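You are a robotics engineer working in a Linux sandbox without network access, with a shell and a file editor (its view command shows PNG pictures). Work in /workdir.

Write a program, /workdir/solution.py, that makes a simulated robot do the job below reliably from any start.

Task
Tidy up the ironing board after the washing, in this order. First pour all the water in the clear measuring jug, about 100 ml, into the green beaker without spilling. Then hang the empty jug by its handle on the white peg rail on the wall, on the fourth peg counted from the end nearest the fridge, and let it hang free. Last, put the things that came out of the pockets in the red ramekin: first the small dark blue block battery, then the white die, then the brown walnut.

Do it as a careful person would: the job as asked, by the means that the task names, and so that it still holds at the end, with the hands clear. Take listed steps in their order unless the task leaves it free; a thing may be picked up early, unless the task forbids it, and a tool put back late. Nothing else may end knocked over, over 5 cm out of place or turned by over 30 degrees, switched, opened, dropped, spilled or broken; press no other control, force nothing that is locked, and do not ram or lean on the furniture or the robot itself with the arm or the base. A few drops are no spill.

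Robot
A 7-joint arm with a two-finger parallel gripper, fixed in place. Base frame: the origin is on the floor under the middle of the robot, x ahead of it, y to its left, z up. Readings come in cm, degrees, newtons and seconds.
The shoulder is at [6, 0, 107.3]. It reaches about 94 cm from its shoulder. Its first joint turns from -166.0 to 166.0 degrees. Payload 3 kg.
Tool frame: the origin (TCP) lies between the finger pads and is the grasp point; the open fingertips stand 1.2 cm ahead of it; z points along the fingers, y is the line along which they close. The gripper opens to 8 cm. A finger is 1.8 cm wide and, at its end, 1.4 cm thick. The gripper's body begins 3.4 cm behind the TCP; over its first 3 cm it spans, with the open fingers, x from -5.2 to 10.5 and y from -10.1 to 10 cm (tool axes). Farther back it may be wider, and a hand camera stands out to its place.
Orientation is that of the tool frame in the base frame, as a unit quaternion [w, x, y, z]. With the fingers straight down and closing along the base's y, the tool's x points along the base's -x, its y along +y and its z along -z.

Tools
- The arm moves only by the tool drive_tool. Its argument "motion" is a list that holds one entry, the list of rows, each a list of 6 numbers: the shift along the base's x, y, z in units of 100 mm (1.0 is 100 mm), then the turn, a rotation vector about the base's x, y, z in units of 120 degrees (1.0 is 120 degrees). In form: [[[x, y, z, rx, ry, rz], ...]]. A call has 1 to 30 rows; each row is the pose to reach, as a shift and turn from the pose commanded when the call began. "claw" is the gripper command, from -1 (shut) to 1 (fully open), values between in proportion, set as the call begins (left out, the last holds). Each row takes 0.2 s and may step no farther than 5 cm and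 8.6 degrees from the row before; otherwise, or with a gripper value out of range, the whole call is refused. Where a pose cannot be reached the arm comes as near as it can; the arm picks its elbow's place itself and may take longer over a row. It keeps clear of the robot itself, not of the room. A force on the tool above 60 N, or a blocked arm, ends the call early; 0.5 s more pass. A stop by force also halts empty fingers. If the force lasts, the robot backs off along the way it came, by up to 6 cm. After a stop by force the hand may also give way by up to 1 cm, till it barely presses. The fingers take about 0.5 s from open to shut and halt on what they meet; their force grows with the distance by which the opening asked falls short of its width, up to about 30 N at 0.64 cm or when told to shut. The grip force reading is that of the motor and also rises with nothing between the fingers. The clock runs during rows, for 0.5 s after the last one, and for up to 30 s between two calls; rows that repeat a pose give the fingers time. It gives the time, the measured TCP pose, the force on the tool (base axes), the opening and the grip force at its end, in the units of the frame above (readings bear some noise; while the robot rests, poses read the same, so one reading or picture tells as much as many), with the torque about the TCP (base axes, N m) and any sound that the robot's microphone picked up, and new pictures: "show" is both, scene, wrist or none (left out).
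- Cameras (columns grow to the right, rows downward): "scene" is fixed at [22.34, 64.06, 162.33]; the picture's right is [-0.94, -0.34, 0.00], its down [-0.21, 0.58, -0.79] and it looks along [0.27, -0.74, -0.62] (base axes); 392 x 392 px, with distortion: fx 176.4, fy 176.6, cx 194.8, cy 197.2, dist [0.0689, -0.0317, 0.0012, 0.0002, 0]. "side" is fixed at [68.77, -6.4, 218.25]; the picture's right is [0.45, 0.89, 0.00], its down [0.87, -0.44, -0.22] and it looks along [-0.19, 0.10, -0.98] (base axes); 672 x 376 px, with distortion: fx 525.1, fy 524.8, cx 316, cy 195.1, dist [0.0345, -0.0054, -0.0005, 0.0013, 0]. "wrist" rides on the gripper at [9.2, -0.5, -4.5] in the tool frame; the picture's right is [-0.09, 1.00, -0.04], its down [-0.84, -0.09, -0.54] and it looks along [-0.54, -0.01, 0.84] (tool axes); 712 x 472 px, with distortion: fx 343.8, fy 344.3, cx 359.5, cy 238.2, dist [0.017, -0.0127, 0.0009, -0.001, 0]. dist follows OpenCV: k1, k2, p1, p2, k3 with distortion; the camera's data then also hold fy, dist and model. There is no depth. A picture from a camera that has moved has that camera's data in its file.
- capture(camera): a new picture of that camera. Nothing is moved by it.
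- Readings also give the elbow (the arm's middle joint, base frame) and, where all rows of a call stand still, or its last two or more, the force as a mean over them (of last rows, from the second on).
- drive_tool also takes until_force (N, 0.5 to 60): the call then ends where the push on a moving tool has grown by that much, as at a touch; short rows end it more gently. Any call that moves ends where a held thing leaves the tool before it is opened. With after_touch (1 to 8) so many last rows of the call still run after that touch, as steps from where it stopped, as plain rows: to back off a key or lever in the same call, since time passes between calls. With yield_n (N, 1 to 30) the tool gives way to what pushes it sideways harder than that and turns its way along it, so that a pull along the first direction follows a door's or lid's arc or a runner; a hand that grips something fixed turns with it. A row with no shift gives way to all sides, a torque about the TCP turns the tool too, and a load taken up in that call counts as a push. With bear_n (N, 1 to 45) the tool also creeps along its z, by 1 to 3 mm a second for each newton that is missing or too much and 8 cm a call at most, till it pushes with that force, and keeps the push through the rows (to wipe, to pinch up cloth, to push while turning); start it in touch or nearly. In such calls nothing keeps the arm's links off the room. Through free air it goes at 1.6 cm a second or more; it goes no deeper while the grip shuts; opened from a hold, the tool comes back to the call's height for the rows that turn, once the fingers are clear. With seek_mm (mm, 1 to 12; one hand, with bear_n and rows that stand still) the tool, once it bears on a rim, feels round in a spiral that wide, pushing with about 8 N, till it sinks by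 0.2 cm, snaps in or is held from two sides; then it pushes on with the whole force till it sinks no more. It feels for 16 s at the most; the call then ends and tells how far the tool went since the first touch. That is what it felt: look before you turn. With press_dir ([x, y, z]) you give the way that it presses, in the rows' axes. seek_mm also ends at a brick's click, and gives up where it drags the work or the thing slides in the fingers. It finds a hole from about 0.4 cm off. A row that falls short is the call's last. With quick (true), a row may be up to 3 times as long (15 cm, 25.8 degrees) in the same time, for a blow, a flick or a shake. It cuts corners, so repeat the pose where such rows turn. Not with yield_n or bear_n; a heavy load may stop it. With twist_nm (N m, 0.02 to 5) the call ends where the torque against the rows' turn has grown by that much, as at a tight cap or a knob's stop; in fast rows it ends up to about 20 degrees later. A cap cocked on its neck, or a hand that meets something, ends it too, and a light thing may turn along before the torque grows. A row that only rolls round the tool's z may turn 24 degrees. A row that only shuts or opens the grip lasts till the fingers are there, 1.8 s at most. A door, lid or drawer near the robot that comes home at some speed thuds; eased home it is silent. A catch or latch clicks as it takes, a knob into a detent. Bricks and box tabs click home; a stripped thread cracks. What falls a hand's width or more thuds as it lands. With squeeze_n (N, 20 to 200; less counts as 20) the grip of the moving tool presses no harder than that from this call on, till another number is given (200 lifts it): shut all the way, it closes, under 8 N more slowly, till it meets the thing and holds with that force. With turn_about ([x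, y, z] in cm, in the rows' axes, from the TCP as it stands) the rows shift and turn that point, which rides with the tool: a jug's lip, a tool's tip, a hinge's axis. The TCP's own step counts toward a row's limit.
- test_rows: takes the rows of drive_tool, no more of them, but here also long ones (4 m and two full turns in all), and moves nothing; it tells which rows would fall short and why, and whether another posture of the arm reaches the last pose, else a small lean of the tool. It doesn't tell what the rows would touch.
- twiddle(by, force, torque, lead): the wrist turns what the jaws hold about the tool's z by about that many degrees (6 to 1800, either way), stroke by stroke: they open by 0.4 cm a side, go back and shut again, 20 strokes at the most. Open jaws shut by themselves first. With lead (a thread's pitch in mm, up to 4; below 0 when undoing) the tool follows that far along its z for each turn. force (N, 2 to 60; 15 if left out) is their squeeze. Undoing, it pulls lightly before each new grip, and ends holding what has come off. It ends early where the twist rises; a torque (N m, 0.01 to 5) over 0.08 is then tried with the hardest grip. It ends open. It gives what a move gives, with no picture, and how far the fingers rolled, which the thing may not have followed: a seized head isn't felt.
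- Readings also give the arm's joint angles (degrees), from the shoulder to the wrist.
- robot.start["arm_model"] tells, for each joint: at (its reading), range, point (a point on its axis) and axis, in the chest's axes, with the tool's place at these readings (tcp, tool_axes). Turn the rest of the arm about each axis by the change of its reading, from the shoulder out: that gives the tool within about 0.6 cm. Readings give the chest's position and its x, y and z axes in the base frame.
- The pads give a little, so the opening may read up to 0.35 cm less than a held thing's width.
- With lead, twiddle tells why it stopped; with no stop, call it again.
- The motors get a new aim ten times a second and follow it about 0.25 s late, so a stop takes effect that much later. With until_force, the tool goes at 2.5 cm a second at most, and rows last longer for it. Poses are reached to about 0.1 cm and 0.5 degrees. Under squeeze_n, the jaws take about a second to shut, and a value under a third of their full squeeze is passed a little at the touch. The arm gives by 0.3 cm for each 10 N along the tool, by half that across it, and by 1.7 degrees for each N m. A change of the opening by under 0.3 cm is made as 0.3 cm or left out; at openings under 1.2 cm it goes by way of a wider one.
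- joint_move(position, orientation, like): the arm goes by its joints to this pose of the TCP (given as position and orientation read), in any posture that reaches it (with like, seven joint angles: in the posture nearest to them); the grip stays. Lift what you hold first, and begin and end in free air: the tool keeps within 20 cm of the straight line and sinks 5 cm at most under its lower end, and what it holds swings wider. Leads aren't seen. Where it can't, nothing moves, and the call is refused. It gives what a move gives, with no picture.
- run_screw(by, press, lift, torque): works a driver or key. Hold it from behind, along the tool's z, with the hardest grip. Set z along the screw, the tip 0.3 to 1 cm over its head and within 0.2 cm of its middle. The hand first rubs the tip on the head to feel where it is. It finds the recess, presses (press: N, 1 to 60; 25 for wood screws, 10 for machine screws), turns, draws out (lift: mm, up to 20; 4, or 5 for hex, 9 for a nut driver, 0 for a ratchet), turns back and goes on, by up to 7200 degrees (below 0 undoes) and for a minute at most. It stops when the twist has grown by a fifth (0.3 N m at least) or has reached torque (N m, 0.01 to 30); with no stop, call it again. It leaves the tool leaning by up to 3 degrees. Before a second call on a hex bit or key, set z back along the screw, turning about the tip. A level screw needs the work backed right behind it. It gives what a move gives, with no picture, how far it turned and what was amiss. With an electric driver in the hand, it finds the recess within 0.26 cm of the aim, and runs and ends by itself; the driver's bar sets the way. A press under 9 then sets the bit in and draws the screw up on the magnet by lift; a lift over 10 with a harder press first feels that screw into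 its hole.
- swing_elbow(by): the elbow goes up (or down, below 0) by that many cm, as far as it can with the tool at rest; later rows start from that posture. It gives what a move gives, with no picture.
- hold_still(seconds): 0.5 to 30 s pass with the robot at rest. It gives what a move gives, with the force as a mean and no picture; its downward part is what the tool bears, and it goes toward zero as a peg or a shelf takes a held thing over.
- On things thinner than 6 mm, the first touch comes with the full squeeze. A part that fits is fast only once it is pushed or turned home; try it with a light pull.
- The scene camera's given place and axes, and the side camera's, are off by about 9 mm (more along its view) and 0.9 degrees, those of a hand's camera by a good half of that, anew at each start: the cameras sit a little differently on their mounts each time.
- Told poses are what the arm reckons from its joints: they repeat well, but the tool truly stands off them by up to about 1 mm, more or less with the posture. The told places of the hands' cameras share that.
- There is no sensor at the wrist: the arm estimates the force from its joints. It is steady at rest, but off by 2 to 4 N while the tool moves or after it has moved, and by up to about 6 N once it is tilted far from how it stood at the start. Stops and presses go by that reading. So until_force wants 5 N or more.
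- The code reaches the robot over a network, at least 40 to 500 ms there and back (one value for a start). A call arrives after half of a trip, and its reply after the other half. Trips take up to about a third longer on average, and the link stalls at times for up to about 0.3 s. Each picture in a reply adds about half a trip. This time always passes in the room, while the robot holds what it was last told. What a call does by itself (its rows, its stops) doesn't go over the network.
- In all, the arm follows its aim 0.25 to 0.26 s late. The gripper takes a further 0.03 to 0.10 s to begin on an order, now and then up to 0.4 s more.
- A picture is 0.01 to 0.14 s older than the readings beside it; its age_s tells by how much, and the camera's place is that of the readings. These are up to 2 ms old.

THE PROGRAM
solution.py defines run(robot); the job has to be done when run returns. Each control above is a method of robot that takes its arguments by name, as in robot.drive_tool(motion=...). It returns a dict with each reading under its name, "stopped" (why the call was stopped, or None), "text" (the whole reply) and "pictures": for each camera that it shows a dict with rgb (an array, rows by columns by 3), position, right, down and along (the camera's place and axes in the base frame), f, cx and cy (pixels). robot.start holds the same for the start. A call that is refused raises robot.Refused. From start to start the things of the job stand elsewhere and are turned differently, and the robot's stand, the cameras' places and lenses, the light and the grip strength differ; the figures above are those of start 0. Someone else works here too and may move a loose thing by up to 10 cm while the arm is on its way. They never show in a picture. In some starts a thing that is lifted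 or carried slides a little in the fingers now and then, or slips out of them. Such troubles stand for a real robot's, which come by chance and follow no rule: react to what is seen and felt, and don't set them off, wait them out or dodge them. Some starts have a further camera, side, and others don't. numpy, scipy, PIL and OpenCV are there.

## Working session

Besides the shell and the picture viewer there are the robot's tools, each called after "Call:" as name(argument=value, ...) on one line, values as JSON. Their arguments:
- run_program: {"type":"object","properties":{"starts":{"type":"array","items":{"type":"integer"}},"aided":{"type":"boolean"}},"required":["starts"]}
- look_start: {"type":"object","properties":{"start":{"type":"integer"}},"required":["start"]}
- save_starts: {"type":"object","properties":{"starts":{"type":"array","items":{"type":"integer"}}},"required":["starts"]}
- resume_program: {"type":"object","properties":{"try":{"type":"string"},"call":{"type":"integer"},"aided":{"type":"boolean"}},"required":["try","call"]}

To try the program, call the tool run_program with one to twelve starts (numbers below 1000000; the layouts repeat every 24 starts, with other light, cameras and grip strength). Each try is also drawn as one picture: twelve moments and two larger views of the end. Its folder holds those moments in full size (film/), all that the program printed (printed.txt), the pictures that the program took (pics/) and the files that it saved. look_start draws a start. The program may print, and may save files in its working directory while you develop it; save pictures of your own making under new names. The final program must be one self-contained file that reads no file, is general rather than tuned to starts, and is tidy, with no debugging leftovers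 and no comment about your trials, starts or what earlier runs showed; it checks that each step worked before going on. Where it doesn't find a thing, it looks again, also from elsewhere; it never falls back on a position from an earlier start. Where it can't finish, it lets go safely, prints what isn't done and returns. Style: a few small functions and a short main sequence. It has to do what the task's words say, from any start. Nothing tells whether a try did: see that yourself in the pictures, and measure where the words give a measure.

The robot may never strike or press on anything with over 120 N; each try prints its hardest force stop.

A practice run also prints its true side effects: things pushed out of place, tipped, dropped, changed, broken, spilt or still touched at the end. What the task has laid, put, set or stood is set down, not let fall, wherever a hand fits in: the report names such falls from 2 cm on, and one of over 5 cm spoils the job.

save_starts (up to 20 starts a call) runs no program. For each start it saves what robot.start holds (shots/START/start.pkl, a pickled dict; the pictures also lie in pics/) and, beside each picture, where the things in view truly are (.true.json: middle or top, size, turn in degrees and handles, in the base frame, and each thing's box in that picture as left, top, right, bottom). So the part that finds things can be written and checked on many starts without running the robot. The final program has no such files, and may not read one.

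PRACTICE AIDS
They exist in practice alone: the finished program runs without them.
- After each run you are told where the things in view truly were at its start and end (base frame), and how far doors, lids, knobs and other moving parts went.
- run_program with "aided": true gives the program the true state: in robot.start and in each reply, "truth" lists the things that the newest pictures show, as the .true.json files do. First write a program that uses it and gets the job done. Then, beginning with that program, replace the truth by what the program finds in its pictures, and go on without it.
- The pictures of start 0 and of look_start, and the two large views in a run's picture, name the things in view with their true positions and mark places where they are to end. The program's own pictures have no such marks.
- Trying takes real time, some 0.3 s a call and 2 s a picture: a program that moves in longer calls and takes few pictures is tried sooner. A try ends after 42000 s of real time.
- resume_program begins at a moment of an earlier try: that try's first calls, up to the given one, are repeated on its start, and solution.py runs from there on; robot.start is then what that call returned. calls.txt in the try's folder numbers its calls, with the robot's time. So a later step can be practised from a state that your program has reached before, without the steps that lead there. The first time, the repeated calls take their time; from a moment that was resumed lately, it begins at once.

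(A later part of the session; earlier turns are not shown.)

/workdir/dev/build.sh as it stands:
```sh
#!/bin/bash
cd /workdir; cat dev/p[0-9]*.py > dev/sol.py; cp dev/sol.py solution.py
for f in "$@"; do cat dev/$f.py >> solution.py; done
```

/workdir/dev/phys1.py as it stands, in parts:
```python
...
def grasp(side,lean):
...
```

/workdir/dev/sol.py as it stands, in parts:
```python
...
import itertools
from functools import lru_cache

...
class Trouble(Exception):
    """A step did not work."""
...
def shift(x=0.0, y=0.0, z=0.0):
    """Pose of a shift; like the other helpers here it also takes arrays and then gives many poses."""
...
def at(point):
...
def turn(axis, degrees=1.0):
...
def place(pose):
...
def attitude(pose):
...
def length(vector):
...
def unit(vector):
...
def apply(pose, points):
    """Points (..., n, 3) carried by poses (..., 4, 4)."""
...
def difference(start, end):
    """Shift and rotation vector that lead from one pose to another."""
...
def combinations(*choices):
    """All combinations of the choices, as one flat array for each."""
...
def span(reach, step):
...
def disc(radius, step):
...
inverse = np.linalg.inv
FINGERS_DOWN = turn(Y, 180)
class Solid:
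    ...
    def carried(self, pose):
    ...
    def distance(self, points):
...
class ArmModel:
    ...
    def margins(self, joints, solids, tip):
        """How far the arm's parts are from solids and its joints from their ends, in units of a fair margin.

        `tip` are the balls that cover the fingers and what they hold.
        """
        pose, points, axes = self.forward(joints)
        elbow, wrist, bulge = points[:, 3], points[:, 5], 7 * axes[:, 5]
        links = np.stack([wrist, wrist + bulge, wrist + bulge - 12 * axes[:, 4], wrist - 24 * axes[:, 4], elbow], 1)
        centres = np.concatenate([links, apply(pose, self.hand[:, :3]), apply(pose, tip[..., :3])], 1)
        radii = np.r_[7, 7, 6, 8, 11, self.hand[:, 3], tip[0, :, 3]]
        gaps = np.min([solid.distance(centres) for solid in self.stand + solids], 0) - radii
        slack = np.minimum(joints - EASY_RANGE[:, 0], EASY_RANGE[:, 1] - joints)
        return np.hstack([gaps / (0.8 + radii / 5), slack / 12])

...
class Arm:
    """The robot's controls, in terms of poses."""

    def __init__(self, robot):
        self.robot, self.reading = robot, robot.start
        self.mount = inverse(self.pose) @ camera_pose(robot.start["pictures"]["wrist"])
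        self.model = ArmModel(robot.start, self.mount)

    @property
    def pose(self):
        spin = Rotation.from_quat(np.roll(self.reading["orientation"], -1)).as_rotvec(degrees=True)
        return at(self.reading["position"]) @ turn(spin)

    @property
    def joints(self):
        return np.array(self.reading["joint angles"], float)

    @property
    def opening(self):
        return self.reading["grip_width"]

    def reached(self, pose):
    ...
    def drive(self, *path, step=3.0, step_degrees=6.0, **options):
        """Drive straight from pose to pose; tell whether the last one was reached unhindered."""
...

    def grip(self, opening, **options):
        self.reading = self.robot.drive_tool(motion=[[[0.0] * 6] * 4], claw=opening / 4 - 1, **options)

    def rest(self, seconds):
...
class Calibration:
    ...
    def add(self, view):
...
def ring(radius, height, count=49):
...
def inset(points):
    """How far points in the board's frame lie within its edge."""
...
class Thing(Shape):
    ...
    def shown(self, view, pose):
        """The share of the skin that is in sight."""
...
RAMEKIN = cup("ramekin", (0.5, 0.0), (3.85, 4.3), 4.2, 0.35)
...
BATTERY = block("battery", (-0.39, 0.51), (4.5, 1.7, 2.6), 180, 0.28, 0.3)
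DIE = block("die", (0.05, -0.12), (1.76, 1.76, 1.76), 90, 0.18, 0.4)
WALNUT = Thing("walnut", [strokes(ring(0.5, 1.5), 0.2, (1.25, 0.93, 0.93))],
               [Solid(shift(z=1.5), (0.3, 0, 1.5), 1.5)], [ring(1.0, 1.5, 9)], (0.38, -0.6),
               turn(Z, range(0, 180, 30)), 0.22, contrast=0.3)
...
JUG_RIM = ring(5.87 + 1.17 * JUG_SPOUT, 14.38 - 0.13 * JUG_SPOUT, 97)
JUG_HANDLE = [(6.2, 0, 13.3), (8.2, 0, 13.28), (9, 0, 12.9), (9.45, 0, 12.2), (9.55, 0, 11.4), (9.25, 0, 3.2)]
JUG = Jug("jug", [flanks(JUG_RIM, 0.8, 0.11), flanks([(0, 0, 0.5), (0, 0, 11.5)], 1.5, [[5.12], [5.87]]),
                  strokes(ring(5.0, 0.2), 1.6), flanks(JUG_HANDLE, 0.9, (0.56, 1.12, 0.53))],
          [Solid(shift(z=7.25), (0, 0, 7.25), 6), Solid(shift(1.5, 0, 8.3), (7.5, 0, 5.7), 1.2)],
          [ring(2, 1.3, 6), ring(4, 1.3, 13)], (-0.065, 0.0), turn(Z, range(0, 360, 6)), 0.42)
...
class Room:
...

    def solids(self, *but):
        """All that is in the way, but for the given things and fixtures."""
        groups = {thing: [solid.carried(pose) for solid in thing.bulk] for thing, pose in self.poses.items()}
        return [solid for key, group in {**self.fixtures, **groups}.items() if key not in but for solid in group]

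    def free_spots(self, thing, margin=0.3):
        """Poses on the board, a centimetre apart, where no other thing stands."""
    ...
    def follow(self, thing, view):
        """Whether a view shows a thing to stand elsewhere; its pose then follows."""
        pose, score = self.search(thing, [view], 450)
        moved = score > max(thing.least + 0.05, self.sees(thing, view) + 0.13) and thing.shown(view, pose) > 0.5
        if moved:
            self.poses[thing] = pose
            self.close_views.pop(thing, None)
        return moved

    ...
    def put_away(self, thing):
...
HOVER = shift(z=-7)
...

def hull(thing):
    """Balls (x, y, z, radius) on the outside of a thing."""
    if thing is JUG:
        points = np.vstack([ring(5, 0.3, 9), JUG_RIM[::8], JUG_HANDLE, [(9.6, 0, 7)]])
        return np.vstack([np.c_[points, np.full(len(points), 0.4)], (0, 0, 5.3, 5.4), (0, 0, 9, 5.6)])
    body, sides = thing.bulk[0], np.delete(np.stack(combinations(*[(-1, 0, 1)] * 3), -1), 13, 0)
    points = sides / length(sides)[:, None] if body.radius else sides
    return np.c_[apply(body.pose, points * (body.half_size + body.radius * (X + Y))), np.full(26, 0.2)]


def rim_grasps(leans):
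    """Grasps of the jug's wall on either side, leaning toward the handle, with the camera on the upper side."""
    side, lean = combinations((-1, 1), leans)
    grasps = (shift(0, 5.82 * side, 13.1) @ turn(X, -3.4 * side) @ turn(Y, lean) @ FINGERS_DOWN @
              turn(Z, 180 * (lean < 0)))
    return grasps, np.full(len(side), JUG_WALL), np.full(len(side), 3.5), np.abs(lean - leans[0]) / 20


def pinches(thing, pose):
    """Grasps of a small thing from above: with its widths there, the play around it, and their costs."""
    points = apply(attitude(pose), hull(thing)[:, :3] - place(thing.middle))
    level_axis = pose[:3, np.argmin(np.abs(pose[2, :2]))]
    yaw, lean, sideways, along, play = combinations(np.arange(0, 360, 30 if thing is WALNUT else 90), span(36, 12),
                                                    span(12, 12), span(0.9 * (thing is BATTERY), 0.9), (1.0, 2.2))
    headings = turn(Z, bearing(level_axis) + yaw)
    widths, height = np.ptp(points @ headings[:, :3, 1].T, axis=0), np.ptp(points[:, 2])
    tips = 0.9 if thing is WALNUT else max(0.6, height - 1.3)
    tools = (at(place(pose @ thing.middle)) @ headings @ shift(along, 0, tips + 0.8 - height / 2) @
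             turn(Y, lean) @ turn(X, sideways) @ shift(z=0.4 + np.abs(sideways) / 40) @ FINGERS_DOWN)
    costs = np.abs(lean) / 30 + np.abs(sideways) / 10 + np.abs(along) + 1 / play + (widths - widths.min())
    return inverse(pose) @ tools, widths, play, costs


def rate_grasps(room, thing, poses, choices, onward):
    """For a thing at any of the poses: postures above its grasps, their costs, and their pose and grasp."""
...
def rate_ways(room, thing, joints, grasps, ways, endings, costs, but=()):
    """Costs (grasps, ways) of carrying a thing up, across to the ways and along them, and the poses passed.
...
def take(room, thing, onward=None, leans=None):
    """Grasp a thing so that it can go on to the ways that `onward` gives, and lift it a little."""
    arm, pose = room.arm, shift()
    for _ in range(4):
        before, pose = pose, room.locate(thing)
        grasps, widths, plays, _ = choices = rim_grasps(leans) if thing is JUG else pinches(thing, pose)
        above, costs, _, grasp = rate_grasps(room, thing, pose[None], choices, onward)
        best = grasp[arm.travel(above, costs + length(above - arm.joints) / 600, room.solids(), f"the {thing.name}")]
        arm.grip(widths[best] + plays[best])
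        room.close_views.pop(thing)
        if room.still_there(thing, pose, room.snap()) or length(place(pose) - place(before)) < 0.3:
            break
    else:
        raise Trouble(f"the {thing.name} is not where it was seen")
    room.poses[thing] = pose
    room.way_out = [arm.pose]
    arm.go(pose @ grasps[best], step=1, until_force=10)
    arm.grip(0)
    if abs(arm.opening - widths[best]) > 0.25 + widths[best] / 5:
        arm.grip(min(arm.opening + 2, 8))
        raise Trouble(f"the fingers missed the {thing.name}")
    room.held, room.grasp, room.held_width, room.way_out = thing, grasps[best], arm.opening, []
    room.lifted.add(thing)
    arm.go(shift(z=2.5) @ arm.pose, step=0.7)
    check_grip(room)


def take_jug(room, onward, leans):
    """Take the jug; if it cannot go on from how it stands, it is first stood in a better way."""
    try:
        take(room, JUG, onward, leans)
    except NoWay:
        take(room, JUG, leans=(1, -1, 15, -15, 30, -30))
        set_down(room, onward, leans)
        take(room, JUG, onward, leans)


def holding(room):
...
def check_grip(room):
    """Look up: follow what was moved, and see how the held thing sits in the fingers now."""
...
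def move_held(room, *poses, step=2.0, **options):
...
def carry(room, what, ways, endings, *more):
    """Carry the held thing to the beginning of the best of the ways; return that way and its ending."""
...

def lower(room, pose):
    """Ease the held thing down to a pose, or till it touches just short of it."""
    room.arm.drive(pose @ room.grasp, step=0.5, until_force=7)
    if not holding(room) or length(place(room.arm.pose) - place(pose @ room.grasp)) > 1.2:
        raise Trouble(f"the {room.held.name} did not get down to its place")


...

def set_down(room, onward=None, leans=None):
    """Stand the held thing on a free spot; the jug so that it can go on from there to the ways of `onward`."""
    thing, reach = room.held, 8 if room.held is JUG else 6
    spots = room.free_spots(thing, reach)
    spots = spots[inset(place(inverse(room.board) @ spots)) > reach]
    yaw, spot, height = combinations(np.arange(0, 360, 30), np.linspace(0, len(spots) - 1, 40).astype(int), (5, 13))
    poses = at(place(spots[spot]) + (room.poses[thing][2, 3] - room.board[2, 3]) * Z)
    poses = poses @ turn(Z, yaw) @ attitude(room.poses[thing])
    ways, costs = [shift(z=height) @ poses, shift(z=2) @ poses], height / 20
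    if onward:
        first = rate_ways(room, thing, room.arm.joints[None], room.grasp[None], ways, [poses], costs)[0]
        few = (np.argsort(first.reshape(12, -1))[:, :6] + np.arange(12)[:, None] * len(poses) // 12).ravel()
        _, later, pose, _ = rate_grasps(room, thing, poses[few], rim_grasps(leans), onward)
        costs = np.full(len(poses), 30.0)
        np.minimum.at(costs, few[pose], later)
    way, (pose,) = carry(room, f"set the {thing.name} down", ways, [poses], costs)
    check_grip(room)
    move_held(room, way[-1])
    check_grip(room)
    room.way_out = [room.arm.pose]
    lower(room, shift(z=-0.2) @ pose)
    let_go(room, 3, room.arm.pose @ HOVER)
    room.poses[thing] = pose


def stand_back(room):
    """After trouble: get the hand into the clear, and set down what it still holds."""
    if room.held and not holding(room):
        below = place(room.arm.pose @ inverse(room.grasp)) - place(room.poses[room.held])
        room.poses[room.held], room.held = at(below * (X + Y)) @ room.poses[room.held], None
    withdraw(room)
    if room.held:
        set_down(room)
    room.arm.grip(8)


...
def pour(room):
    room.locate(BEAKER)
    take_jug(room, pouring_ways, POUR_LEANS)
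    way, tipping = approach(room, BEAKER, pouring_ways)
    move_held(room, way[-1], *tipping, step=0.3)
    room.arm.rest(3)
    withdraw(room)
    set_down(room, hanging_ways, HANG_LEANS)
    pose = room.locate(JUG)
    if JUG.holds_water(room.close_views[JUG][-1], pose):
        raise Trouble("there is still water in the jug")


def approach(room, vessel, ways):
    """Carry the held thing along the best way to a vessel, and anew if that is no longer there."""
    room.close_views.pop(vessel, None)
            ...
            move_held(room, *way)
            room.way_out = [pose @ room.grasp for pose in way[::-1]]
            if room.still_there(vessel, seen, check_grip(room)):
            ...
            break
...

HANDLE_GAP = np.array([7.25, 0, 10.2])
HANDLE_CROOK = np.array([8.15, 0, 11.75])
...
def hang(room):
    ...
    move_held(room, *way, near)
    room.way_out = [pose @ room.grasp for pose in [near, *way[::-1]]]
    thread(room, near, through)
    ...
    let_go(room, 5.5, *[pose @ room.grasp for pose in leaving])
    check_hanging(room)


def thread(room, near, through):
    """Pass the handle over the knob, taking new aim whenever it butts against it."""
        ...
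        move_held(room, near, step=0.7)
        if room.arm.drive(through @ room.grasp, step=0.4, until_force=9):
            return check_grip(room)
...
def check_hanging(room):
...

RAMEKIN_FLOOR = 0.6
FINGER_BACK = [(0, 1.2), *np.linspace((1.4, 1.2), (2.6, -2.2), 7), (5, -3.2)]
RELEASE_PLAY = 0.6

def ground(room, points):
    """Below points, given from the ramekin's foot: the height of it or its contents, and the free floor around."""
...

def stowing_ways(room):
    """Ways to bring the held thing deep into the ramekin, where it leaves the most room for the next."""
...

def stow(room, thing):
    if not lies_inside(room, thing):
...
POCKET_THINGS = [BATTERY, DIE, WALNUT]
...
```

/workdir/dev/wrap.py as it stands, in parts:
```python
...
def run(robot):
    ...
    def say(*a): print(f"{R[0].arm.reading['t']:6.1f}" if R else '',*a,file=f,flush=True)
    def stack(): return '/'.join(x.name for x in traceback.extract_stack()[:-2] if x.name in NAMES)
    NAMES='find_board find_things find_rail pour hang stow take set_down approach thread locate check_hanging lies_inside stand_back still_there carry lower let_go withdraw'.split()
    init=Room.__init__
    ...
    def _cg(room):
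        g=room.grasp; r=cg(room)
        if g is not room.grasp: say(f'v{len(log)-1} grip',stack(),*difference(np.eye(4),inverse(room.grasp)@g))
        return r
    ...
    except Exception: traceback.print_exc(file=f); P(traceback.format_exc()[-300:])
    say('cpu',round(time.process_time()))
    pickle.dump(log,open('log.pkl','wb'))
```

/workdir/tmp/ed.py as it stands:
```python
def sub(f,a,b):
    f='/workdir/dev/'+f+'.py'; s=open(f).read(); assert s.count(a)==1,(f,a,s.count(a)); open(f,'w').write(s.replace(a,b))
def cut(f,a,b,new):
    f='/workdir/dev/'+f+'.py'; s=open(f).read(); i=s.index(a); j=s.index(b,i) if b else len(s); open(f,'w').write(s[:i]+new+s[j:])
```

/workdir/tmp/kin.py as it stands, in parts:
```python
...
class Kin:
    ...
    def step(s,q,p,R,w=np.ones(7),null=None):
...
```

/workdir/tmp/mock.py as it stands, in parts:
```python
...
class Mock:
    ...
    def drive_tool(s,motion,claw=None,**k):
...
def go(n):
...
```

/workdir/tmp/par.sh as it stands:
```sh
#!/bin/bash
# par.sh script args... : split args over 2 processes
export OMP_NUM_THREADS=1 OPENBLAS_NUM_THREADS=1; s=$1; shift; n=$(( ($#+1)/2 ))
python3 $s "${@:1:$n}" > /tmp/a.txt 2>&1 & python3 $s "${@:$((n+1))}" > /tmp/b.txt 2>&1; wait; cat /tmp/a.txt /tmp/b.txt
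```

View /workdir/tmp/o.png

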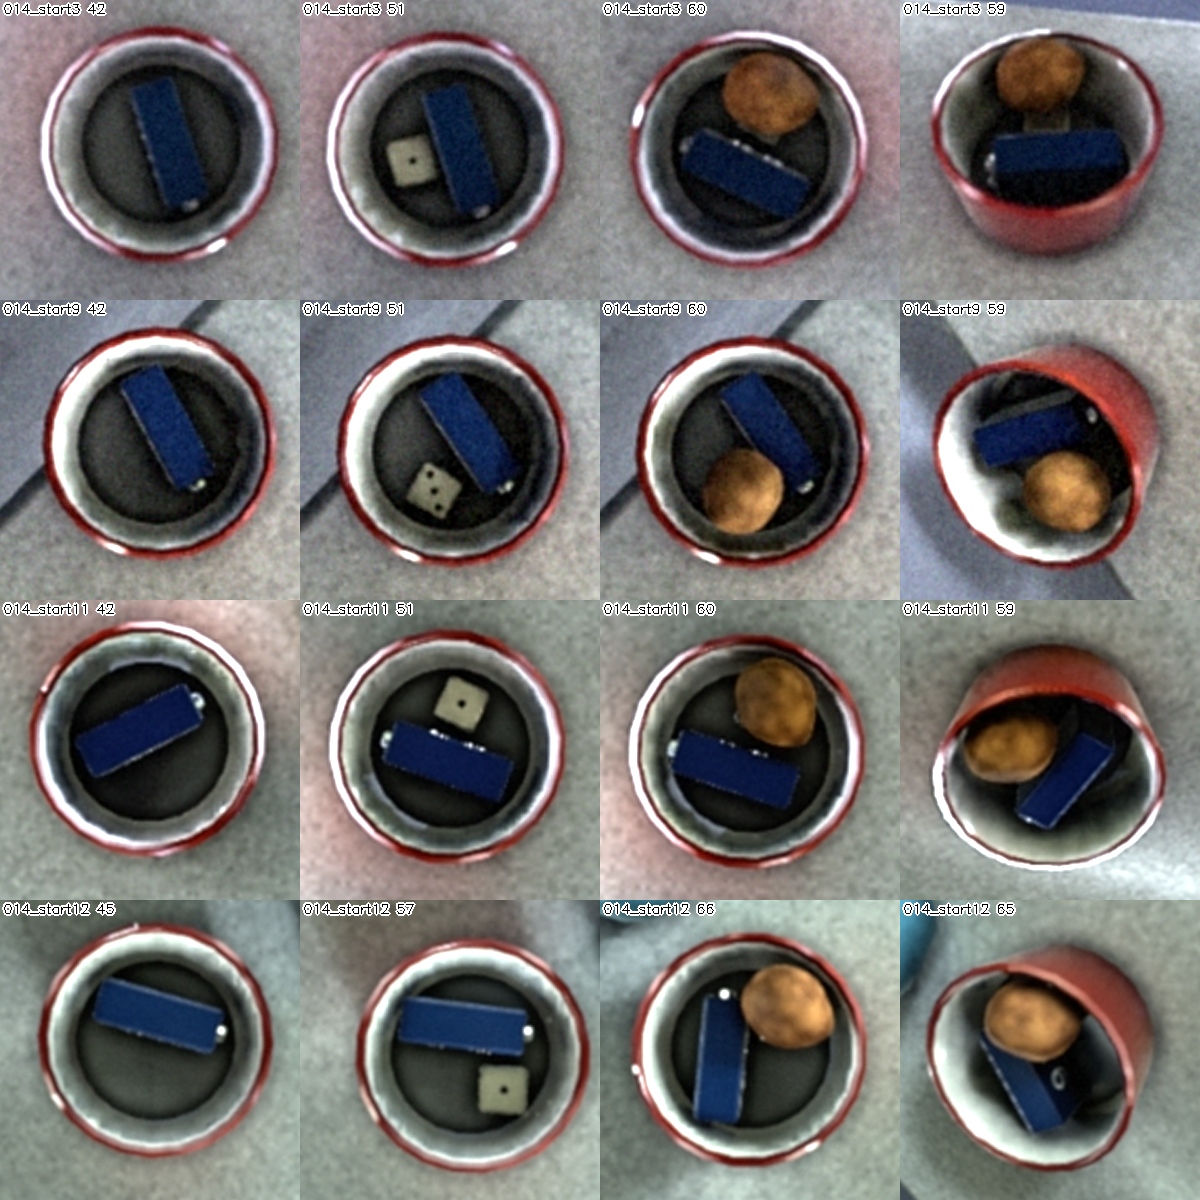

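```bash
cd /workdir
cat tmp/mock.py tmp/why.py
```

```text
"""kinematic mock: plans only. args: layout[+24*k for randomly moved things]"""
from com import *
import sol
from tab import truth
LAY=pickle.load(open('/workdir/tmp/layouts.pkl','rb'))
class Mock:
    class Refused(Exception): pass
    def __init__(s,i): s.start=start(i); s.arm=Arm(s); s.q=s.arm.joints; s.w=8.; s.t=0; s.width=0
    def read(s):
        p=s.arm.model.forward(s.q[None])[0][0]
        return {'position':place(p),'orientation':np.roll(Rotation.from_matrix(p[:3,:3]).as_quat(),1),'joint angles':s.q,'grip_width':s.w,'stopped':None,'t':s.t,'text':'','force':[0,0,0]}
    def joint_move(s,position,orientation,like): s.q=np.array(like); s.t+=2; return s.read()
    def hold_still(s,seconds): s.t+=seconds; return s.read()
    def drive_tool(s,motion,claw=None,**k):
        p=s.arm.model.forward(s.q[None])[0][0]; s.t+=.8+.2*len(motion[0])
        for r in np.array(motion[0]): s.q=s.arm.model.solve(s.q[None],(at(place(p)+10*r[:3])@turn(120*r[3:])@attitude(p))[None],3)[0][0]
        if claw is not None:
            s.w=4*claw+4
            if claw==-1:
                th=min(s.true,key=lambda t:length(place(s.true[t]@t.middle)-place(p)))
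                s.w=.45 if p[2,3]>s.z+10 else np.ptp(apply(inverse(p)@s.room.poses[th],hull(th)[:,:3])[:,1])-.2
        return s.read()
class MRoom(Room):
    def __init__(s,robot): super().__init__(robot); robot.room=s; s.m=robot
    def snap(s): return None
    def still_there(s,*t): return True
    def locate(s,t):
        if t not in s.close_views:
            c=place(s.poses[t]@t.middle); s.look(c,30,bearing(c)+60,25); s.close_views[t]=[0]
        return s.poses[t]
def go(n):
    i=n%24; m=Mock(i); b,r=LAY[i]; T={k.split()[-1]:tpose(t) for k,t in truth(i).items()}; T['ball']=b@shift(33,6); m.z=b[2,3]
    room=MRoom(m); room.board,room.rail=b,r; room.fixtures.update(board=[Solid(b@shift(12,0,-3),(62,19,3))],wall=rail_solids(r))
    m.true=room.poses={t:T[t.name.split()[-1]] for t in THINGS}; rg=np.random.default_rng(n); out=[]
    for t in [t for t in THINGS if n>=24 and rg.random()<.4]:
        for _ in range(99):
            p=shift(*rg.uniform(-8,8,2))@room.poses[t]@turn(Z,rg.uniform(-15,15)); h=apply(p,hull(t)[:,:3]); c=apply(p,ring(t.bulk[0].radius+.01,1))
            if inset(apply(inverse(b),c)).min()>1 and min(s.distance(np.vstack([h,c])).min() for s in room.solids(t,'board'))>1: room.poses[t]=p; break
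    def ch(c,w): k=CH(c,w); out.append(f"{w.split()[-1][:4]} {c[k]:.1f}"); return k
    sol.cheapest=ch; tr=room.arm.travel
    def travel(p,c,s,w):
        k=tr(p,c,s,w)
        if 'view' not in w: out.append(f"[{w.split()[-1][:3]} {c[k]:.1f}]")
        return k
    room.arm.travel=travel
    def lg(room,play,*w):
        if room.held is not JUG:
            was=room.poses[room.held]@room.held.middle; p=room.arm.pose@inverse(room.grasp)@room.held.middle
            out.append(f"(r{length((place(p)-place(room.poses[RAMEKIN]))[:2]):.1f} f{p[2,3]-was[2,3]-.6:.1f} t{np.degrees(np.arccos(min(1,(p@inverse(was))[2,2]))):.0f})")
            th=room.held; R=(p@inverse(was))[:3,:3]; ax=np.cross(R@Z,Z); q=turn(unit(ax),np.degrees(np.arcsin(length(ax))))@attitude(p)
            room.contents[th]=at((place(p)-place(room.poses[RAMEKIN]))*(X+Y)+(was[2,3]-m.z+.6)*Z)@q@inverse(th.middle)
        LG(room,play,*w)
    sol.let_go=lg; t=time.time()
    try:
        pour(room); hang(room)
        for th in POCKET_THINGS: stow(room,th)
    except Trouble as e: out.append('!! '+str(e))
    print(n,*out,f"{m.t:.0f}s cpu{time.time()-t:.0f}",flush=True)
CH,LG=sol.cheapest,sol.let_go
for f in 'check_grip'.split(): setattr(sol,f,lambda *a:None)
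def _ch(room): room.fixtures['jug']=[s.carried(room.poses[JUG]) for s in JUG.bulk]; room.put_away(JUG)
sol.check_hanging=_ch; sol.lies_inside=lambda room,t: t in room.contents
JUG.holds_water=lambda *a:False; RAIL.fit=lambda v,p,*a:(p,1)
if __name__=='__main__':
    for i in map(int,sys.argv[1:]): go(i)
from mock import *
import collections
def setup(n):
    i=n%24; m=Mock(i); b,r=LAY[i]; T={k.split()[-1]:tpose(t) for k,t in truth(i).items()}; T['ball']=b@shift(33,6); m.z=b[2,3]
    room=MRoom(m); room.board,room.rail=b,r; room.fixtures.update(board=[Solid(b@shift(12,0,-3),(62,19,3))],wall=rail_solids(r))
    m.true=room.poses={t:T[t.name.split()[-1]] for t in THINGS}
    return room
def names(room):
    d={}
    for k,g in room.fixtures.items():
        for i,s in enumerate(g): d[tuple(place(s.pose).round(1))]=f"{k}{i}"
    for t,p in room.poses.items():
        for s in t.bulk: d[tuple(place(p@s.pose).round(1))]=t.name
    for i,s in enumerate(room.arm.model.stand): d[tuple(place(s.pose).round(1))]=f"stand{i}"
    return d
def watch(room):
    M=room.arm.model; C=collections.Counter(); st=M.strain; so=M.solve
    def strain(joints,solids,tip):
        c=st(joints,solids,tip); N=names(room)
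        pose, points, axes = M.forward(joints)
        elbow, wrist, bulge = points[:, 3], points[:, 5], 7 * axes[:, 5]
        links = np.stack([wrist, wrist + bulge, wrist + bulge - 12 * axes[:, 4], wrist - 24 * axes[:, 4], elbow], 1)
        centres = np.concatenate([links, apply(pose, M.hand[:, :3]), apply(pose, tip[..., :3])], 1)
        radii = np.r_[7, 7, 6, 8, 11, M.hand[:, 3], tip[0, :, 3]]; S=M.stand+solids
        g=np.array([s.distance(centres) for s in S])-radii
        slack = np.minimum(joints - EASY_RANGE[:, 0], EASY_RANGE[:, 1] - joints)
        for k in np.where(~np.isfinite(c))[0]:
            if slack[k].min()<=0: C[f"J{slack[k].argmin()+1}"]+=1
            else:
                s,b=np.unravel_index(g[:,k].argmin(),g[:,k].shape)
                C[(N.get(tuple(place(S[s].pose).round(1)),'?'),f"link{b}" if b<5 else f"hand{b-5}" if b<5+len(M.hand) else "finger" if b<9+len(M.hand) else "load")]+=1
        return c
    def solve(j,g,r):
        j,ok=so(j,g,r); C[f'unreached{r}']+=int((~ok).sum()); return j,ok
    M.strain,M.solve=strain,solve
    return C
if __name__=='__main__':
  for n in (1,7,11,15):
    room=setup(n); C=watch(room); room.arm.model.strain(room.arm.joints[None],room.solids(),fingers(8)); print(n,C,room.arm.joints,place(room.arm.pose),{k:place(v[0].pose) for k,v in room.fixtures.items() if k in('scene','side')})
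  for n in (0,6,14,21,22,3):
    room=setup(n); C=watch(room); b=inverse(room.board)
    print(n,'sh',place(b@at(room.arm.model.shoulder)),'jug',place(b@room.poses[JUG]),round(bearing((b@room.poses[JUG])[:3,0])),'beaker',place(b@room.poses[BEAKER]),'rail',place(b@room.rail),'cam',place(b@room.fixtures['scene'][0].pose))
    print(rate_grasps(room,JUG,room.poses[JUG][None],rim_grasps(POUR_LEANS),pouring_ways)[1],C.most_common(8))
```

```bash
cd /workdir; cat > tmp/e.py <<'E'
from ed import *
cut('p6_hands','def hull(','def rim_grasps','''def hull(thing, step=1.0):
    """Balls (x, y, z, radius) on the outside of a thing; more of them with a smaller step."""
    if thing is JUG:
        points = np.vstack([ring(5, 0.3, 9), JUG_RIM[::8], JUG_HANDLE, [(9.6, 0, 7)]])
        return np.vstack([np.c_[points, np.full(len(points), 0.4)], (0, 0, 5.3, 5.4), (0, 0, 9, 5.6)])
    body, sides = thing.bulk[0], np.stack(combinations(*[span(1, step)] * 3), -1)
    sides = sides[np.abs(sides).max(1) == 1]
    points = (unit(sides) if body.radius else sides) * (body.half_size + body.radius * (X + Y))
    return np.c_[apply(body.pose, points), np.full(len(points), 0.2)]


''')
cut('p7_job','def stowing_ways','def stow(','''def lowest(room, shapes):
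    """For clouds of points and the places in the ramekin: the height at which each cloud comes to rest there."""
    return np.stack([(ground(room, spot + shapes)[0] - shapes[..., 2]).max(1) for spot in RAMEKIN_SPOTS], 1)


def room_left(room, body):
    """The radius of the free floor that is left with a solid at each of the places in the ramekin."""
    return np.minimum(body.distance(RAMEKIN_SPOTS - RAMEKIN_SPOTS[:, None]), ground(room, RAMEKIN_SPOTS)[1]).max(1)


def stowing_ways(room):
    """Ways to bring the held thing deep into the ramekin, where it leaves the most room for the next."""
    thing, foot = room.held, place(room.poses[RAMEKIN])
    leans = np.vstack([0 * Z, ring(11, 0, 9)[1:], ring(21, 0, 13)[1:], ring(31, 0, 9)[1:]])
    tools = (turn(leans)[:, None] @ turn(Z, np.arange(0, 360, 20)) @ FINGERS_DOWN).reshape(-1, 4, 4)
    spins = attitude(tools @ inverse(room.grasp)) @ inverse(thing.middle)
    hand = np.array([(x, side * ((room.held_width + RELEASE_PLAY) / 2 + y), z)
                     for x in (-0.9, 0, 0.9) for side in (-1, 1) for y, z in FINGER_BACK])
    rests = lowest(room, apply(spins, hull(thing, 0.5)[:, :3]))
    falls = np.maximum(lowest(room, apply(spins @ room.grasp, hand)) - rests, 0)
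    costs = 3 * rests + 0.7 * falls + 8 * np.maximum(falls - 1.5, 0)
    if thing is not POCKET_THINGS[-1]:
        costs -= 9 * np.array([room_left(room, thing.bulk[0].carried(spin)) for spin in spins])
    spot = costs.argmin(1)
    heights = (rests + falls)[np.arange(len(spot)), spot]
    poses = at(foot + RAMEKIN_SPOTS[spot]) @ shift(z=heights) @ spins
    tilts = np.degrees(np.arccos((spins @ inverse(room.poses[thing]))[:, 2, 2].clip(-1, 1)))
    costs = costs.min(1) + tilts / 50 + (thing is BATTERY) * np.maximum(tilts - 22, 0) / 2
    pose, height = combinations(np.arange(len(poses)), (8, 13, 20))
    ways = [shift(z=z - heights[pose]) @ poses[pose] for z in (height, 8)]
    return ways, [poses[pose]], costs[pose] + np.abs(height - 13) / 8, [RAMEKIN]


''')
sub('p7_job','RAMEKIN_FLOOR = 0.6\n','RAMEKIN_FLOOR = 0.6\nRAMEKIN_SPOTS = disc(2.5, 0.25)\n')
sub('p7_job','[(0, 1.2), *np','[(0, 1.2), (0.7, 1.2), *np')
E
python3 tmp/e.py; dev/build.sh wrap; cat > tmp/mock2.py <<'E'
import mock
from mock import *
def ph(room): pass
def hg(room): room.put_away(JUG)
mock.pour,mock.hang=ph,hg
st=mock.stow
def stow2(room,th):
    st(room,th)
    if th is WALNUT:
        w=room.contents.pop(WALNUT); print('   rest',(ground(room,apply(w,hull(WALNUT,.25)[:,:3]))[0]-apply(w,hull(WALNUT,.25)[:,:3])[:,2]).max().round(1)+2.1, 'die in batt frame',(inverse(room.contents[BATTERY])@room.contents[DIE])[:2,3],end=' ')
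mock.stow=stow2
for i in map(int,sys.argv[1:]): go(i)
E
tmp/par.sh tmp/mock2.py 1 2 3 4 5 6 7 9 11 12
```

```text
   rest 3.4000000000000004 die in batt frame [-0.87 -2.21] 1 [bat 2.4] rame -9.0 (r1.3 f1.6 t11) [die 3.0] rame -6.0 (r1.3 f1.7 t11) [wal 3.9] rame 13.0 (r2.0 f2.6 t11) 80s cpu15
   rest 3.2 die in batt frame [ 2.13 -2.12] 2 [bat 3.3] rame -10.3 (r1.6 f1.7 t1) [die 3.7] rame -7.7 (r2.2 f2.9 t11) [wal 2.7] rame 11.1 (r1.3 f2.2 t21) 86s cpu14
   rest 3.4000000000000004 die in batt frame [ 0.73 -2.24] 3 [bat 1.8] rame -9.0 (r1.2 f1.6 t11) [die 3.3] rame -6.0 (r1.3 f1.8 t21) [wal 2.1] rame 11.8 (r2.0 f2.5 t11) 90s cpu15
   rest 3.2 die in batt frame [ 2.01 -2.02] 4 [bat 3.8] rame -8.5 (r1.7 f2.3 t12) [die 2.9] rame -8.1 (r2.1 f2.8 t11) [wal 2.7] rame 11.0 (r1.0 f2.3 t11) 83s cpu16
   rest 3.4000000000000004 die in batt frame [-0.87 -2.21] 5 [bat 2.4] rame -9.0 (r1.3 f1.6 t11) [die 3.1] rame -6.1 (r1.3 f1.7 t11) [wal 2.7] rame 12.0 (r2.0 f2.5 t21) 84s cpu16
   rest 3.3 die in batt frame [-1.79  2.15] 6 [bat 1.9] rame -8.6 (r1.3 f1.6 t11) [die 3.8] rame -5.7 (r2.1 f2.5 t20) [wal 2.3] rame 11.9 (r1.7 f2.5 t11) 88s cpu15
   rest 3.5 die in batt frame [-1.06  2.04] 7 [bat 2.0] rame -8.8 (r1.2 f1.6 t11) [die 2.9] rame -5.9 (r1.3 f1.7 t21) [wal 2.2] rame 11.6 (r1.8 f2.3 t21) 81s cpu14
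   rest 3.5 die in batt frame [-2.22 -2.15] 9 [bat 2.3] rame -7.0 (r1.6 f2.3 t21) [die 3.6] rame -5.2 (r2.1 f2.5 t30) [wal 2.3] rame 13.4 (r2.1 f2.7 t31) 84s cpu11
   rest 3.5 die in batt frame [-0.73 -2.24] 11 [bat 1.9] rame -9.0 (r1.3 f1.6 t11) [die 3.2] rame -6.2 (r1.3 f1.4 t17) [wal 2.4] rame 12.1 (r2.0 f2.4 t21) 86s cpu16
   rest 2.9000000000000004 die in batt frame [ 2.4 -2.2] 12 [bat 1.8] rame -8.0 (r1.8 f2.8 t11) [die 6.5] rame -6.5 (r2.2 f2.6 t8) [wal 2.9] rame 10.9 (r1.0 f2.2 t11) 85s cpu13
```

```bash
cd /workdir; cat > tmp/e.py <<'E'
from ed import *
cut('p7_job','    falls = np.maximum(lowest','    poses = at(foot + RAMEKIN_SPOTS','''    heights = np.maximum(rests, lowest(room, apply(spins @ room.grasp, hand)))
    if thing is POCKET_THINGS[-1]:
        falls, costs = heights - rests, 3 * rests
    else:
        falls = heights - RAMEKIN_FLOOR - place(room.poses[thing] @ thing.middle)[2] + foot[2]
        costs = -12 * np.array([room_left(room, thing.bulk[0].carried(spin)) for spin in spins])
    costs += 0.7 * falls + 8 * np.maximum(falls - 1.7, 0)
    spot = costs.argmin(1)
    heights = heights[np.arange(len(spot)), spot]
''')
E
python3 tmp/e.py; dev/build.sh wrap; tmp/par.sh tmp/mock2.py 1 2 3 4 5 6 7 9 11 12 | sed 's/0000000*4//'
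```

```text
   rest 3.0 die in batt frame [-0.88 -2.19] 1 [bat 2.4] rame -21.3 (r1.5 f1.7 t21) [die 3.0] rame -17.0 (r1.1 f1.6 t11) [wal 4.0] rame 12.5 (r2.1 f2.5 t15) 86s cpu19
   rest 3.2 die in batt frame [-0.85 -1.97] 2 [bat 3.3] rame -23.6 (r1.7 f1.6 t12) [die 3.6] rame -17.6 (r1.0 f1.6 t11) [wal 2.8] rame 11.1 (r1.8 f2.5 t11) 91s cpu18
   rest 3.2 die in batt frame [0.88 2.19] 3 [bat 1.8] rame -21.2 (r1.5 f1.7 t21) [die 3.3] rame -17.2 (r1.1 f1.6 t11) [wal 2.1] rame 11.0 (r1.8 f2.4 t11) 94s cpu17
   rest 2.9 die in batt frame [-1.14  2.06] 4 [bat 3.8] rame -21.3 (r1.8 f2.0 t20) [die 2.9] rame -18.5 (r1.0 f1.6 t11) [wal 2.7] rame 10.1 (r1.8 f2.1 t21) 86s cpu18
   rest 2.9 die in batt frame [-0.88 -2.19] 5 [bat 2.4] rame -21.4 (r1.5 f1.7 t21) [die 3.1] rame -17.2 (r1.1 f1.6 t11) [wal 2.7] rame 10.7 (r2.0 f2.2 t21) 85s cpu18
   rest 3.5 die in batt frame [-0.88 -2.19] 6 [bat 1.9] rame -21.1 (r1.5 f1.7 t21) [die 3.8] rame -16.6 (r1.1 f1.7 t12) [wal 2.3] rame 12.0 (r1.8 f2.6 t11) 89s cpu17
   rest 3.5 die in batt frame [0.88 2.19] 7 [bat 2.0] rame -21.1 (r1.5 f1.7 t21) [die 2.9] rame -17.2 (r1.1 f1.6 t11) [wal 2.3] rame 11.9 (r1.8 f2.6 t11) 85s cpu16
   rest 2.9 die in batt frame [-1.87 -2.36] 9 [bat 2.3] rame -19.7 (r1.3 f1.6 t21) [die 3.6] rame -12.0 (r2.1 f2.1 t40) [wal 2.3] rame 12.4 (r1.8 f2.5 t21) 84s cpu13
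   rest 2.6 die in batt frame [ 0.88 -2.19] 11 [bat 1.9] rame -21.4 (r1.5 f1.7 t21) [die 3.2] rame -17.2 (r1.1 f1.7 t12) [wal 2.4] rame 10.8 (r2.0 f2.2 t21) 82s cpu18
   rest 3.2 die in batt frame [2.16 2.16] 12 [bat 1.8] rame -21.1 (r1.5 f1.7 t21) [die 6.5] rame -16.1 (r2.3 f2.1 t13) [wal 2.9] rame 11.2 (r1.3 f2.4 t14) 86s cpu14
```

```bash
cd /workdir; cat > tmp/e.py <<'E'
from ed import *
cut('p7_job','    if thing is POCKET_THINGS[-1]:\n        falls','    pose, height = combinations(np.arange(len(poses)), (8','''    ups, middle = (spins @ inverse(room.poses[thing]))[:, :3, 2], place(room.poses[thing] @ thing.middle)[2] - foot[2]
    if thing is POCKET_THINGS[-1]:
        falls, costs = heights - rests, 3 * rests
    else:
        falls, landed = heights - RAMEKIN_FLOOR - middle, at(-middle * ups * (X + Y)) @ spins
        costs = -12 * np.array([room_left(room, thing.bulk[0].carried(pose)) for pose in landed])
    costs += 0.7 * falls + 8 * np.maximum(falls - 1.7, 0)
    spot, tilts = costs.argmin(1), np.degrees(np.arccos(ups[:, 2].clip(-1, 1)))
    heights = heights[np.arange(len(spot)), spot]
    poses = at(foot + RAMEKIN_SPOTS[spot]) @ shift(z=heights) @ spins
    costs = costs.min(1) + tilts / 50 + (thing is BATTERY) * np.maximum(tilts - 22, 0) / 2
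''')
E
python3 tmp/e.py; dev/build.sh wrap; tmp/par.sh tmp/mock2.py 1 2 3 4 5 6 7 9 11 12 | sed 's/0000000*4//'
```

```text
   rest 3.1 die in batt frame [ 0.88 -2.13] 1 [bat 2.4] rame -23.9 (r1.5 f1.7 t21) [die 3.0] rame -18.1 (r1.1 f1.4 t11) [wal 4.0] rame 12.4 (r2.0 f2.2 t27) 89s cpu19
   rest 3.1 die in batt frame [-0.72 -2.19] 2 [bat 3.3] rame -24.6 (r1.7 f1.6 t12) [die 3.6] rame -17.6 (r1.0 f0.9 t15) [wal 2.7] rame 11.2 (r1.9 f2.2 t21) 82s cpu18
   rest 3.2 die in batt frame [-0.88  2.13] 3 [bat 1.8] rame -23.8 (r1.5 f1.7 t21) [die 3.3] rame -18.0 (r1.1 f1.4 t11) [wal 2.1] rame 11.4 (r1.8 f2.5 t11) 94s cpu18
   rest 3.2 die in batt frame [ 0.81 -2.16] 4 [bat 3.8] rame -23.1 (r1.5 f1.7 t20) [die 2.9] rame -17.6 (r1.1 f1.4 t11) [wal 2.7] rame 11.1 (r1.9 f2.4 t11) 81s cpu18
   rest 3.2 die in batt frame [ 0.88 -2.13] 5 [bat 2.4] rame -24.0 (r1.5 f1.7 t21) [die 3.1] rame -18.0 (r1.1 f1.4 t11) [wal 2.7] rame 11.5 (r1.8 f2.5 t11) 89s cpu18
   rest 3.5 die in batt frame [-0.88 -2.19] 6 [bat 1.9] rame -23.7 (r1.5 f1.7 t21) [die 3.8] rame -16.6 (r1.1 f1.7 t12) [wal 2.3] rame 12.0 (r1.8 f2.6 t11) 89s cpu18
   rest 3.5 die in batt frame [0.88 2.19] 7 [bat 2.0] rame -23.8 (r1.5 f1.7 t21) [die 2.9] rame -17.1 (r1.1 f1.2 t21) [wal 2.3] rame 11.9 (r1.8 f2.6 t11) 83s cpu17
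   rest 3.2 die in batt frame [-1.62 -2.32] 9 [bat 2.3] rame -21.8 (r1.2 f1.1 t21) [die 3.6] rame -12.7 (r2.1 f2.1 t40) [wal 2.3] rame 12.4 (r1.6 f2.5 t21) 84s cpu14
   rest 3.2 die in batt frame [-0.88 -2.13] 11 [bat 1.9] rame -24.0 (r1.5 f1.7 t21) [die 3.2] rame -17.9 (r1.1 f1.1 t12) [wal 2.4] rame 11.1 (r1.8 f2.4 t11) 85s cpu18
   rest 3.2 die in batt frame [2.16 2.16] 12 [bat 1.8] rame -23.7 (r1.5 f1.7 t21) [die 6.5] rame -16.7 (r2.3 f2.1 t13) [wal 2.9] rame 11.2 (r1.3 f2.4 t14) 86s cpu14
```

```bash
cd /workdir; for t in ramekin beaker battery die walnut; do echo $t: $(grep -h "still $t" runs/014_*/log.txt | awk '{print $7"/"$9 ($5=="True"?"":"F")}'); done; grep -h "MOVED\|FOLLOWED\|PRINT" runs/014_start{3,9,11,12}/log.txt | cut -c1-150; grep -B4 -A6 "did not get through" runs/014_start12/log.txt | cut -c1-190
```

```text
ramekin: 1.00/0.39 0.79/0.30 0.62/0.38 0.62/0.38 0.77/0.40 0.72/0.31 1.00/0.46 0.79/0.41 1.00/0.47 0.95/0.38 0.97/0.42 0.77/0.34 1.00/0.52 0.92/0.41 1.00/0.39 1.00/0.42 1.00/0.40 0.95/0.34 1.00/0.56 0.97/0.41 1.00/0.59 0.79/0.41 1.00/0.53 0.97/0.47
beaker: 1.00/0.60 0.38/0.18 1.00/0.67 0.56/0.33 1.00/0.64 0.38/0.27 1.00/0.68 0.49/0.19 1.00/0.66 0.44/0.27 1.00/0.60 0.51/0.33
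battery: 1.00/0.53 1.00/0.43F 1.00/0.44 1.00/0.50 1.00/0.52
die: 1.00/0.42 1.00/0.38 1.00/0.36 1.00/0.36 1.00/0.35
walnut: 1.00/0.36 1.00/0.44 1.00/0.40 1.00/0.43
 416.5 PRINT All done.
 393.5 PRINT All done.
 418.1 PRINT All done.
 266.2 FOLLOWED battery [75.97 25.85 87.64]
 329.6 PRINT Trouble: the arm did not get through (stopped in row 9: the force on the tool changed by as much as was asked; the commanded pose now lie
 430.8 PRINT All done.
 325.4 v48 x1 die [74.44 52.88 87.64] 7 s 0.39 c 0.99 err [-0.06 -0.12 -0.18]
 325.4 v48 still die True shown 1.00 sees 0.38
 325.4    #156 stow/take drive_tool {'until_force': 10} F [0.6, -1.5, 1.3] M [0.12, 0.08, 0.13] w 3.97 stopped in row 9: the force on the tool changed by as much as was asked; the commanded 
 329.6    #156 SHORT stow/take [ 0.07  0.08 -0.19] [0.04 0.02 0.26] [ 55.9  70.5 -43.2  50.1  64.9  53.6 102.1]
 329.6 PRINT Trouble: the arm did not get through (stopped in row 9: the force on the tool changed by as much as was asked; the commanded pose now lies on the row's line, as far along as the
 333.4 v45 x1 battery [78.37 41.71 88.24] 148 s 0.53 c 0.96 err [-0.03 -0.09 -0.16]
 338.9 v50 x2 die [74.43 52.96 87.64] 93 s 0.41 c 0.91 err [-0.07 -0.04 -0.18]
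 341.4 travel the die 6.2 [ 61.  60. -47.  63.  65.  56.  97.] off 1.0
 343.1 v51 x1 die [74.44 52.93 87.64] 7 s 0.39 c 0.99 err [-0.06 -0.07 -0.18]
 343.1 v51 still die True shown 1.00 sees 0.36
 343.1    #167 stow/take drive_tool {'until_force': 10} F [-1.7, -3.4, 4.4] M [0.06, 0.09, 0.26] w 3.98 
```

```bash
cd /workdir; cat > tmp/e.py <<'E'
from ed import *
sub('p1_geometry','import lru_cache','import lru_cache, reduce')
sub('p2_arm','np.min([solid.distance(centres) for solid in self.stand + solids], 0) - radii','reduce(np.minimum, (solid.distance(centres) for solid in self.stand + solids)) - radii')
sub('p2_arm','''    def grip(self''','''    def ease(self, pose, force, slack):
        """Drive slowly to a pose, but only till a touch; tell whether the tool got within `slack` of it."""
        self.drive(pose, step=0.5, until_force=force)
        return length(place(self.pose) - place(pose)) < slack

    def grip(self''')
sub('p2_arm','''opening, **options):
        self.reading = self.robot.drive_tool(motion=[[[0.0] * 6] * 4], claw=opening / 4 - 1, **options)''','''opening):
        self.reading = self.robot.drive_tool(motion=[[[0.0] * 6] * 4], claw=min(opening / 4 - 1, 1))''')
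sub('p5_room','''    def solids(self''','''    @property
    def carried(self):
        """Where the grasp puts the thing for which it was chosen."""
        return self.arm.pose @ inverse(self.grasp)

    def solids(self''')
sub('p5_room','thing.shown(view, pose) > 0.5','thing.shown(view, pose) > 0.35')
cut('p6_hands','    room.poses[thing] = pose\n    room.way_out = [arm.pose]','def take_jug','''    room.poses[thing], room.grasp = pose, grasps[best]
    pick_up(room, thing, widths[best])


def pick_up(room, thing, width):
    arm, room.way_out = room.arm, [room.carried]
    if not arm.ease(room.poses[thing] @ room.grasp, 10, 0.5):
        raise Trouble(f"the fingers did not get down to the {thing.name}")
    arm.grip(0)
    if abs(arm.opening - width) > 0.25 + width / 5:
        arm.grip(arm.opening + 2)
        raise Trouble(f"the fingers missed the {thing.name}")
    room.held, room.held_width, room.way_out = thing, arm.opening, []
    room.lifted.add(thing)
    move_held(room, shift(z=2.5) @ room.carried, step=0.7)
    check_grip(room)


''')
cut('p6_hands','def lower(','def set_down','''def lower(room, pose, slack):
    """Ease the held thing down to a pose, or till it touches just short of it."""
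    room.way_out.insert(0, room.carried)
    if not (room.arm.ease(pose @ room.grasp, 7, slack) and holding(room)):
        raise Trouble(f"the {room.held.name} did not get down to its place")


def let_go(room, play, *way_out):
    """Open the fingers by a little, take the hand away, and open them fully."""
    room.poses[room.held], room.held, room.way_out = room.carried, None, way_out
    room.arm.grip(room.held_width + play)
    withdraw(room)
    room.arm.grip(8)


def withdraw(room):
    way_out, room.way_out = room.way_out, []
    if way_out:
        move_held(room, *way_out, step=1.3)


''')
cut('p6_hands','def set_down','def stand_back','''def standing_ways(room, onward, leans):
    """Ways to stand the held thing on free spots; the jug so that it can go on from there to those of `onward`."""
    thing, reach = room.held, 8 if room.held is JUG else 6
    spots = room.free_spots(thing, reach)
    spots = place(spots[inset(place(inverse(room.board) @ spots)) > reach])
    spots = spots[np.linspace(0, len(spots) - 1, 40).astype(int)] + (room.poses[thing][2, 3] - room.board[2, 3]) * Z
    poses = (at(spots) @ turn(Z, range(0, 360, 30))[:, None] @ attitude(room.poses[thing])).reshape(-1, 4, 4)
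    pose, height = combinations(np.arange(len(poses)), (5, 13))
    ways, later = [shift(z=height) @ poses[pose], shift(z=2) @ poses[pose]], np.full(len(poses), 30.0)
    if onward:
        first = rate_ways(room, thing, room.arm.joints[None], room.grasp[None], ways, [poses[pose]], height / 20)[0]
        few = (np.argsort(first.reshape(12, 40, 2).min(2))[:, :3] + 40 * np.arange(12)[:, None]).ravel()
        _, costs, index, _ = rate_grasps(room, thing, poses[few], rim_grasps(leans), onward)
        np.minimum.at(later, few[index], costs)
    return ways, [poses[pose]], later[pose] + height / 20


def set_down(room, onward=None, leans=None):
    for _ in range(3):
        way, (pose,) = carry(room, f"set the {room.held.name} down", *standing_ways(room, onward, leans))
        known = dict(room.poses)
        check_grip(room)
        if all(room.poses[thing] is known[thing] for thing in known):
            break
    move_held(room, way[-1])
    check_grip(room)
    lower(room, shift(z=-0.3) @ pose, 3)
    let_go(room, 3, room.arm.pose @ HOVER @ inverse(room.grasp))


''')
sub('p6_hands','''    if room.held and not holding(room):
        below = place(room.arm.pose @ inverse(room.grasp)) - place''','''    room.arm.rest(1)
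    if room.held and not holding(room):
        below = place(room.carried) - place''')
sub('p6_hands','shift(z=0.4 + np.abs(sideways) / 40)','shift(z=0.4 + np.abs(sideways) / 40 + np.abs(lean) / 200)')
sub('p7_job','''    room.arm.rest(3)
''','''    check_grip(room)
    move_held(room, tipping[-1], step=0.3)
    room.arm.rest(2)
''')
sub('p7_job','room.way_out = [pose @ room.grasp for pose in way[::-1]]','room.way_out = way[::-1]')
sub('p7_job','[7.25, 0, 10.2]','[7.33, 0, 10.2]')
cut('p7_job','    room.way_out = [pose @ room.grasp for pose in [near','    check_hanging(room)\n\n','''    room.way_out = [near, *way[::-1]]
    thread(room, near, through)
    lower(room, seated, 1.2)
    let_go(room, 5.5, *leaving)
''')
sub('p7_job','room.arm.drive(through @ room.grasp, step=0.4, until_force=9)','room.arm.ease(through @ room.grasp, 9, 0.7)')
sub('p7_job','''lower(room, pose)
        let_go(room, RELEASE_PLAY, way[-1] @ room.grasp)''','''lower(room, pose, 1.5)
        let_go(room, RELEASE_PLAY, way[-1])''')
sub('wrap','''        if g is not room.grasp: say(f'v{len(log)-1} grip',stack(),*difference(np.eye(4),inverse(room.grasp)@g))''','''        T=[x for k,x in log[-1]['truth'].items() if k.endswith(room.held.name)]
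        e=T and (apply(inverse(room.carried),np.array([T[0]['centre'],*T[0].get('handles',[])[:1]]))-([(1.45,0,7.25),(9.5,0,8)] if room.held is JUG else place(room.held.middle))).ravel()
        say(f'v{len(log)-1} grip',stack(),*[x.round(1) for x in difference(np.eye(4),inverse(room.grasp)@g)],'err',e)''')
sub('wrap',"say('cpu',round(time.process_time()))","import resource; say('cpu',round(time.process_time()),'MB',resource.getrusage(0).ru_maxrss//1000)")
sub('wrap',"carry lower let_go","pick_up carry lower let_go")
E
python3 tmp/e.py; dev/build.sh wrap; time tmp/par.sh tmp/mock.py 0 3 14 21
```

```text
0 [jug 0.4] down 4.0 [jug 1.9] beak 1.6 down 6.0 [jug 3.0] peg 2.2 [bat 2.4] rame -23.5 (r1.4 f1.7 t20) [die 2.9] rame -16.0 (r1.0 f1.3 t11) [wal 2.4] rame 11.8 (r2.0 f2.5 t11) 238s cpu123
3 [jug 2.5] beak 2.2 down 5.5 [jug 3.2] peg 2.7 [bat 1.8] rame -23.9 (r1.5 f1.7 t21) [die 3.2] rame -18.0 (r1.1 f1.0 t12) [wal 2.1] rame 10.9 (r2.0 f2.2 t21) 218s cpu36
14 [jug 0.8] down 4.9 [jug 2.9] beak 2.4 down 6.1 [jug 3.0] peg 2.2 [bat 2.2] rame -23.8 (r1.5 f1.7 t21) [die 3.4] rame -17.1 (r1.1 f1.6 t9) [wal 2.7] rame 11.3 (r2.0 f2.2 t29) 245s cpu109
21 [jug 2.2] beak 1.9 down 5.6 [jug 2.9] peg 2.1 [bat 1.8] rame -23.6 (r1.5 f1.7 t21) [die 3.2] rame -17.9 (r1.1 f1.4 t11) [wal 2.3] rame 10.6 (r2.0 f2.2 t21) 221s cpu35
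real	2m39.962s
user	4m57.832s
sys	0m4.728s
```

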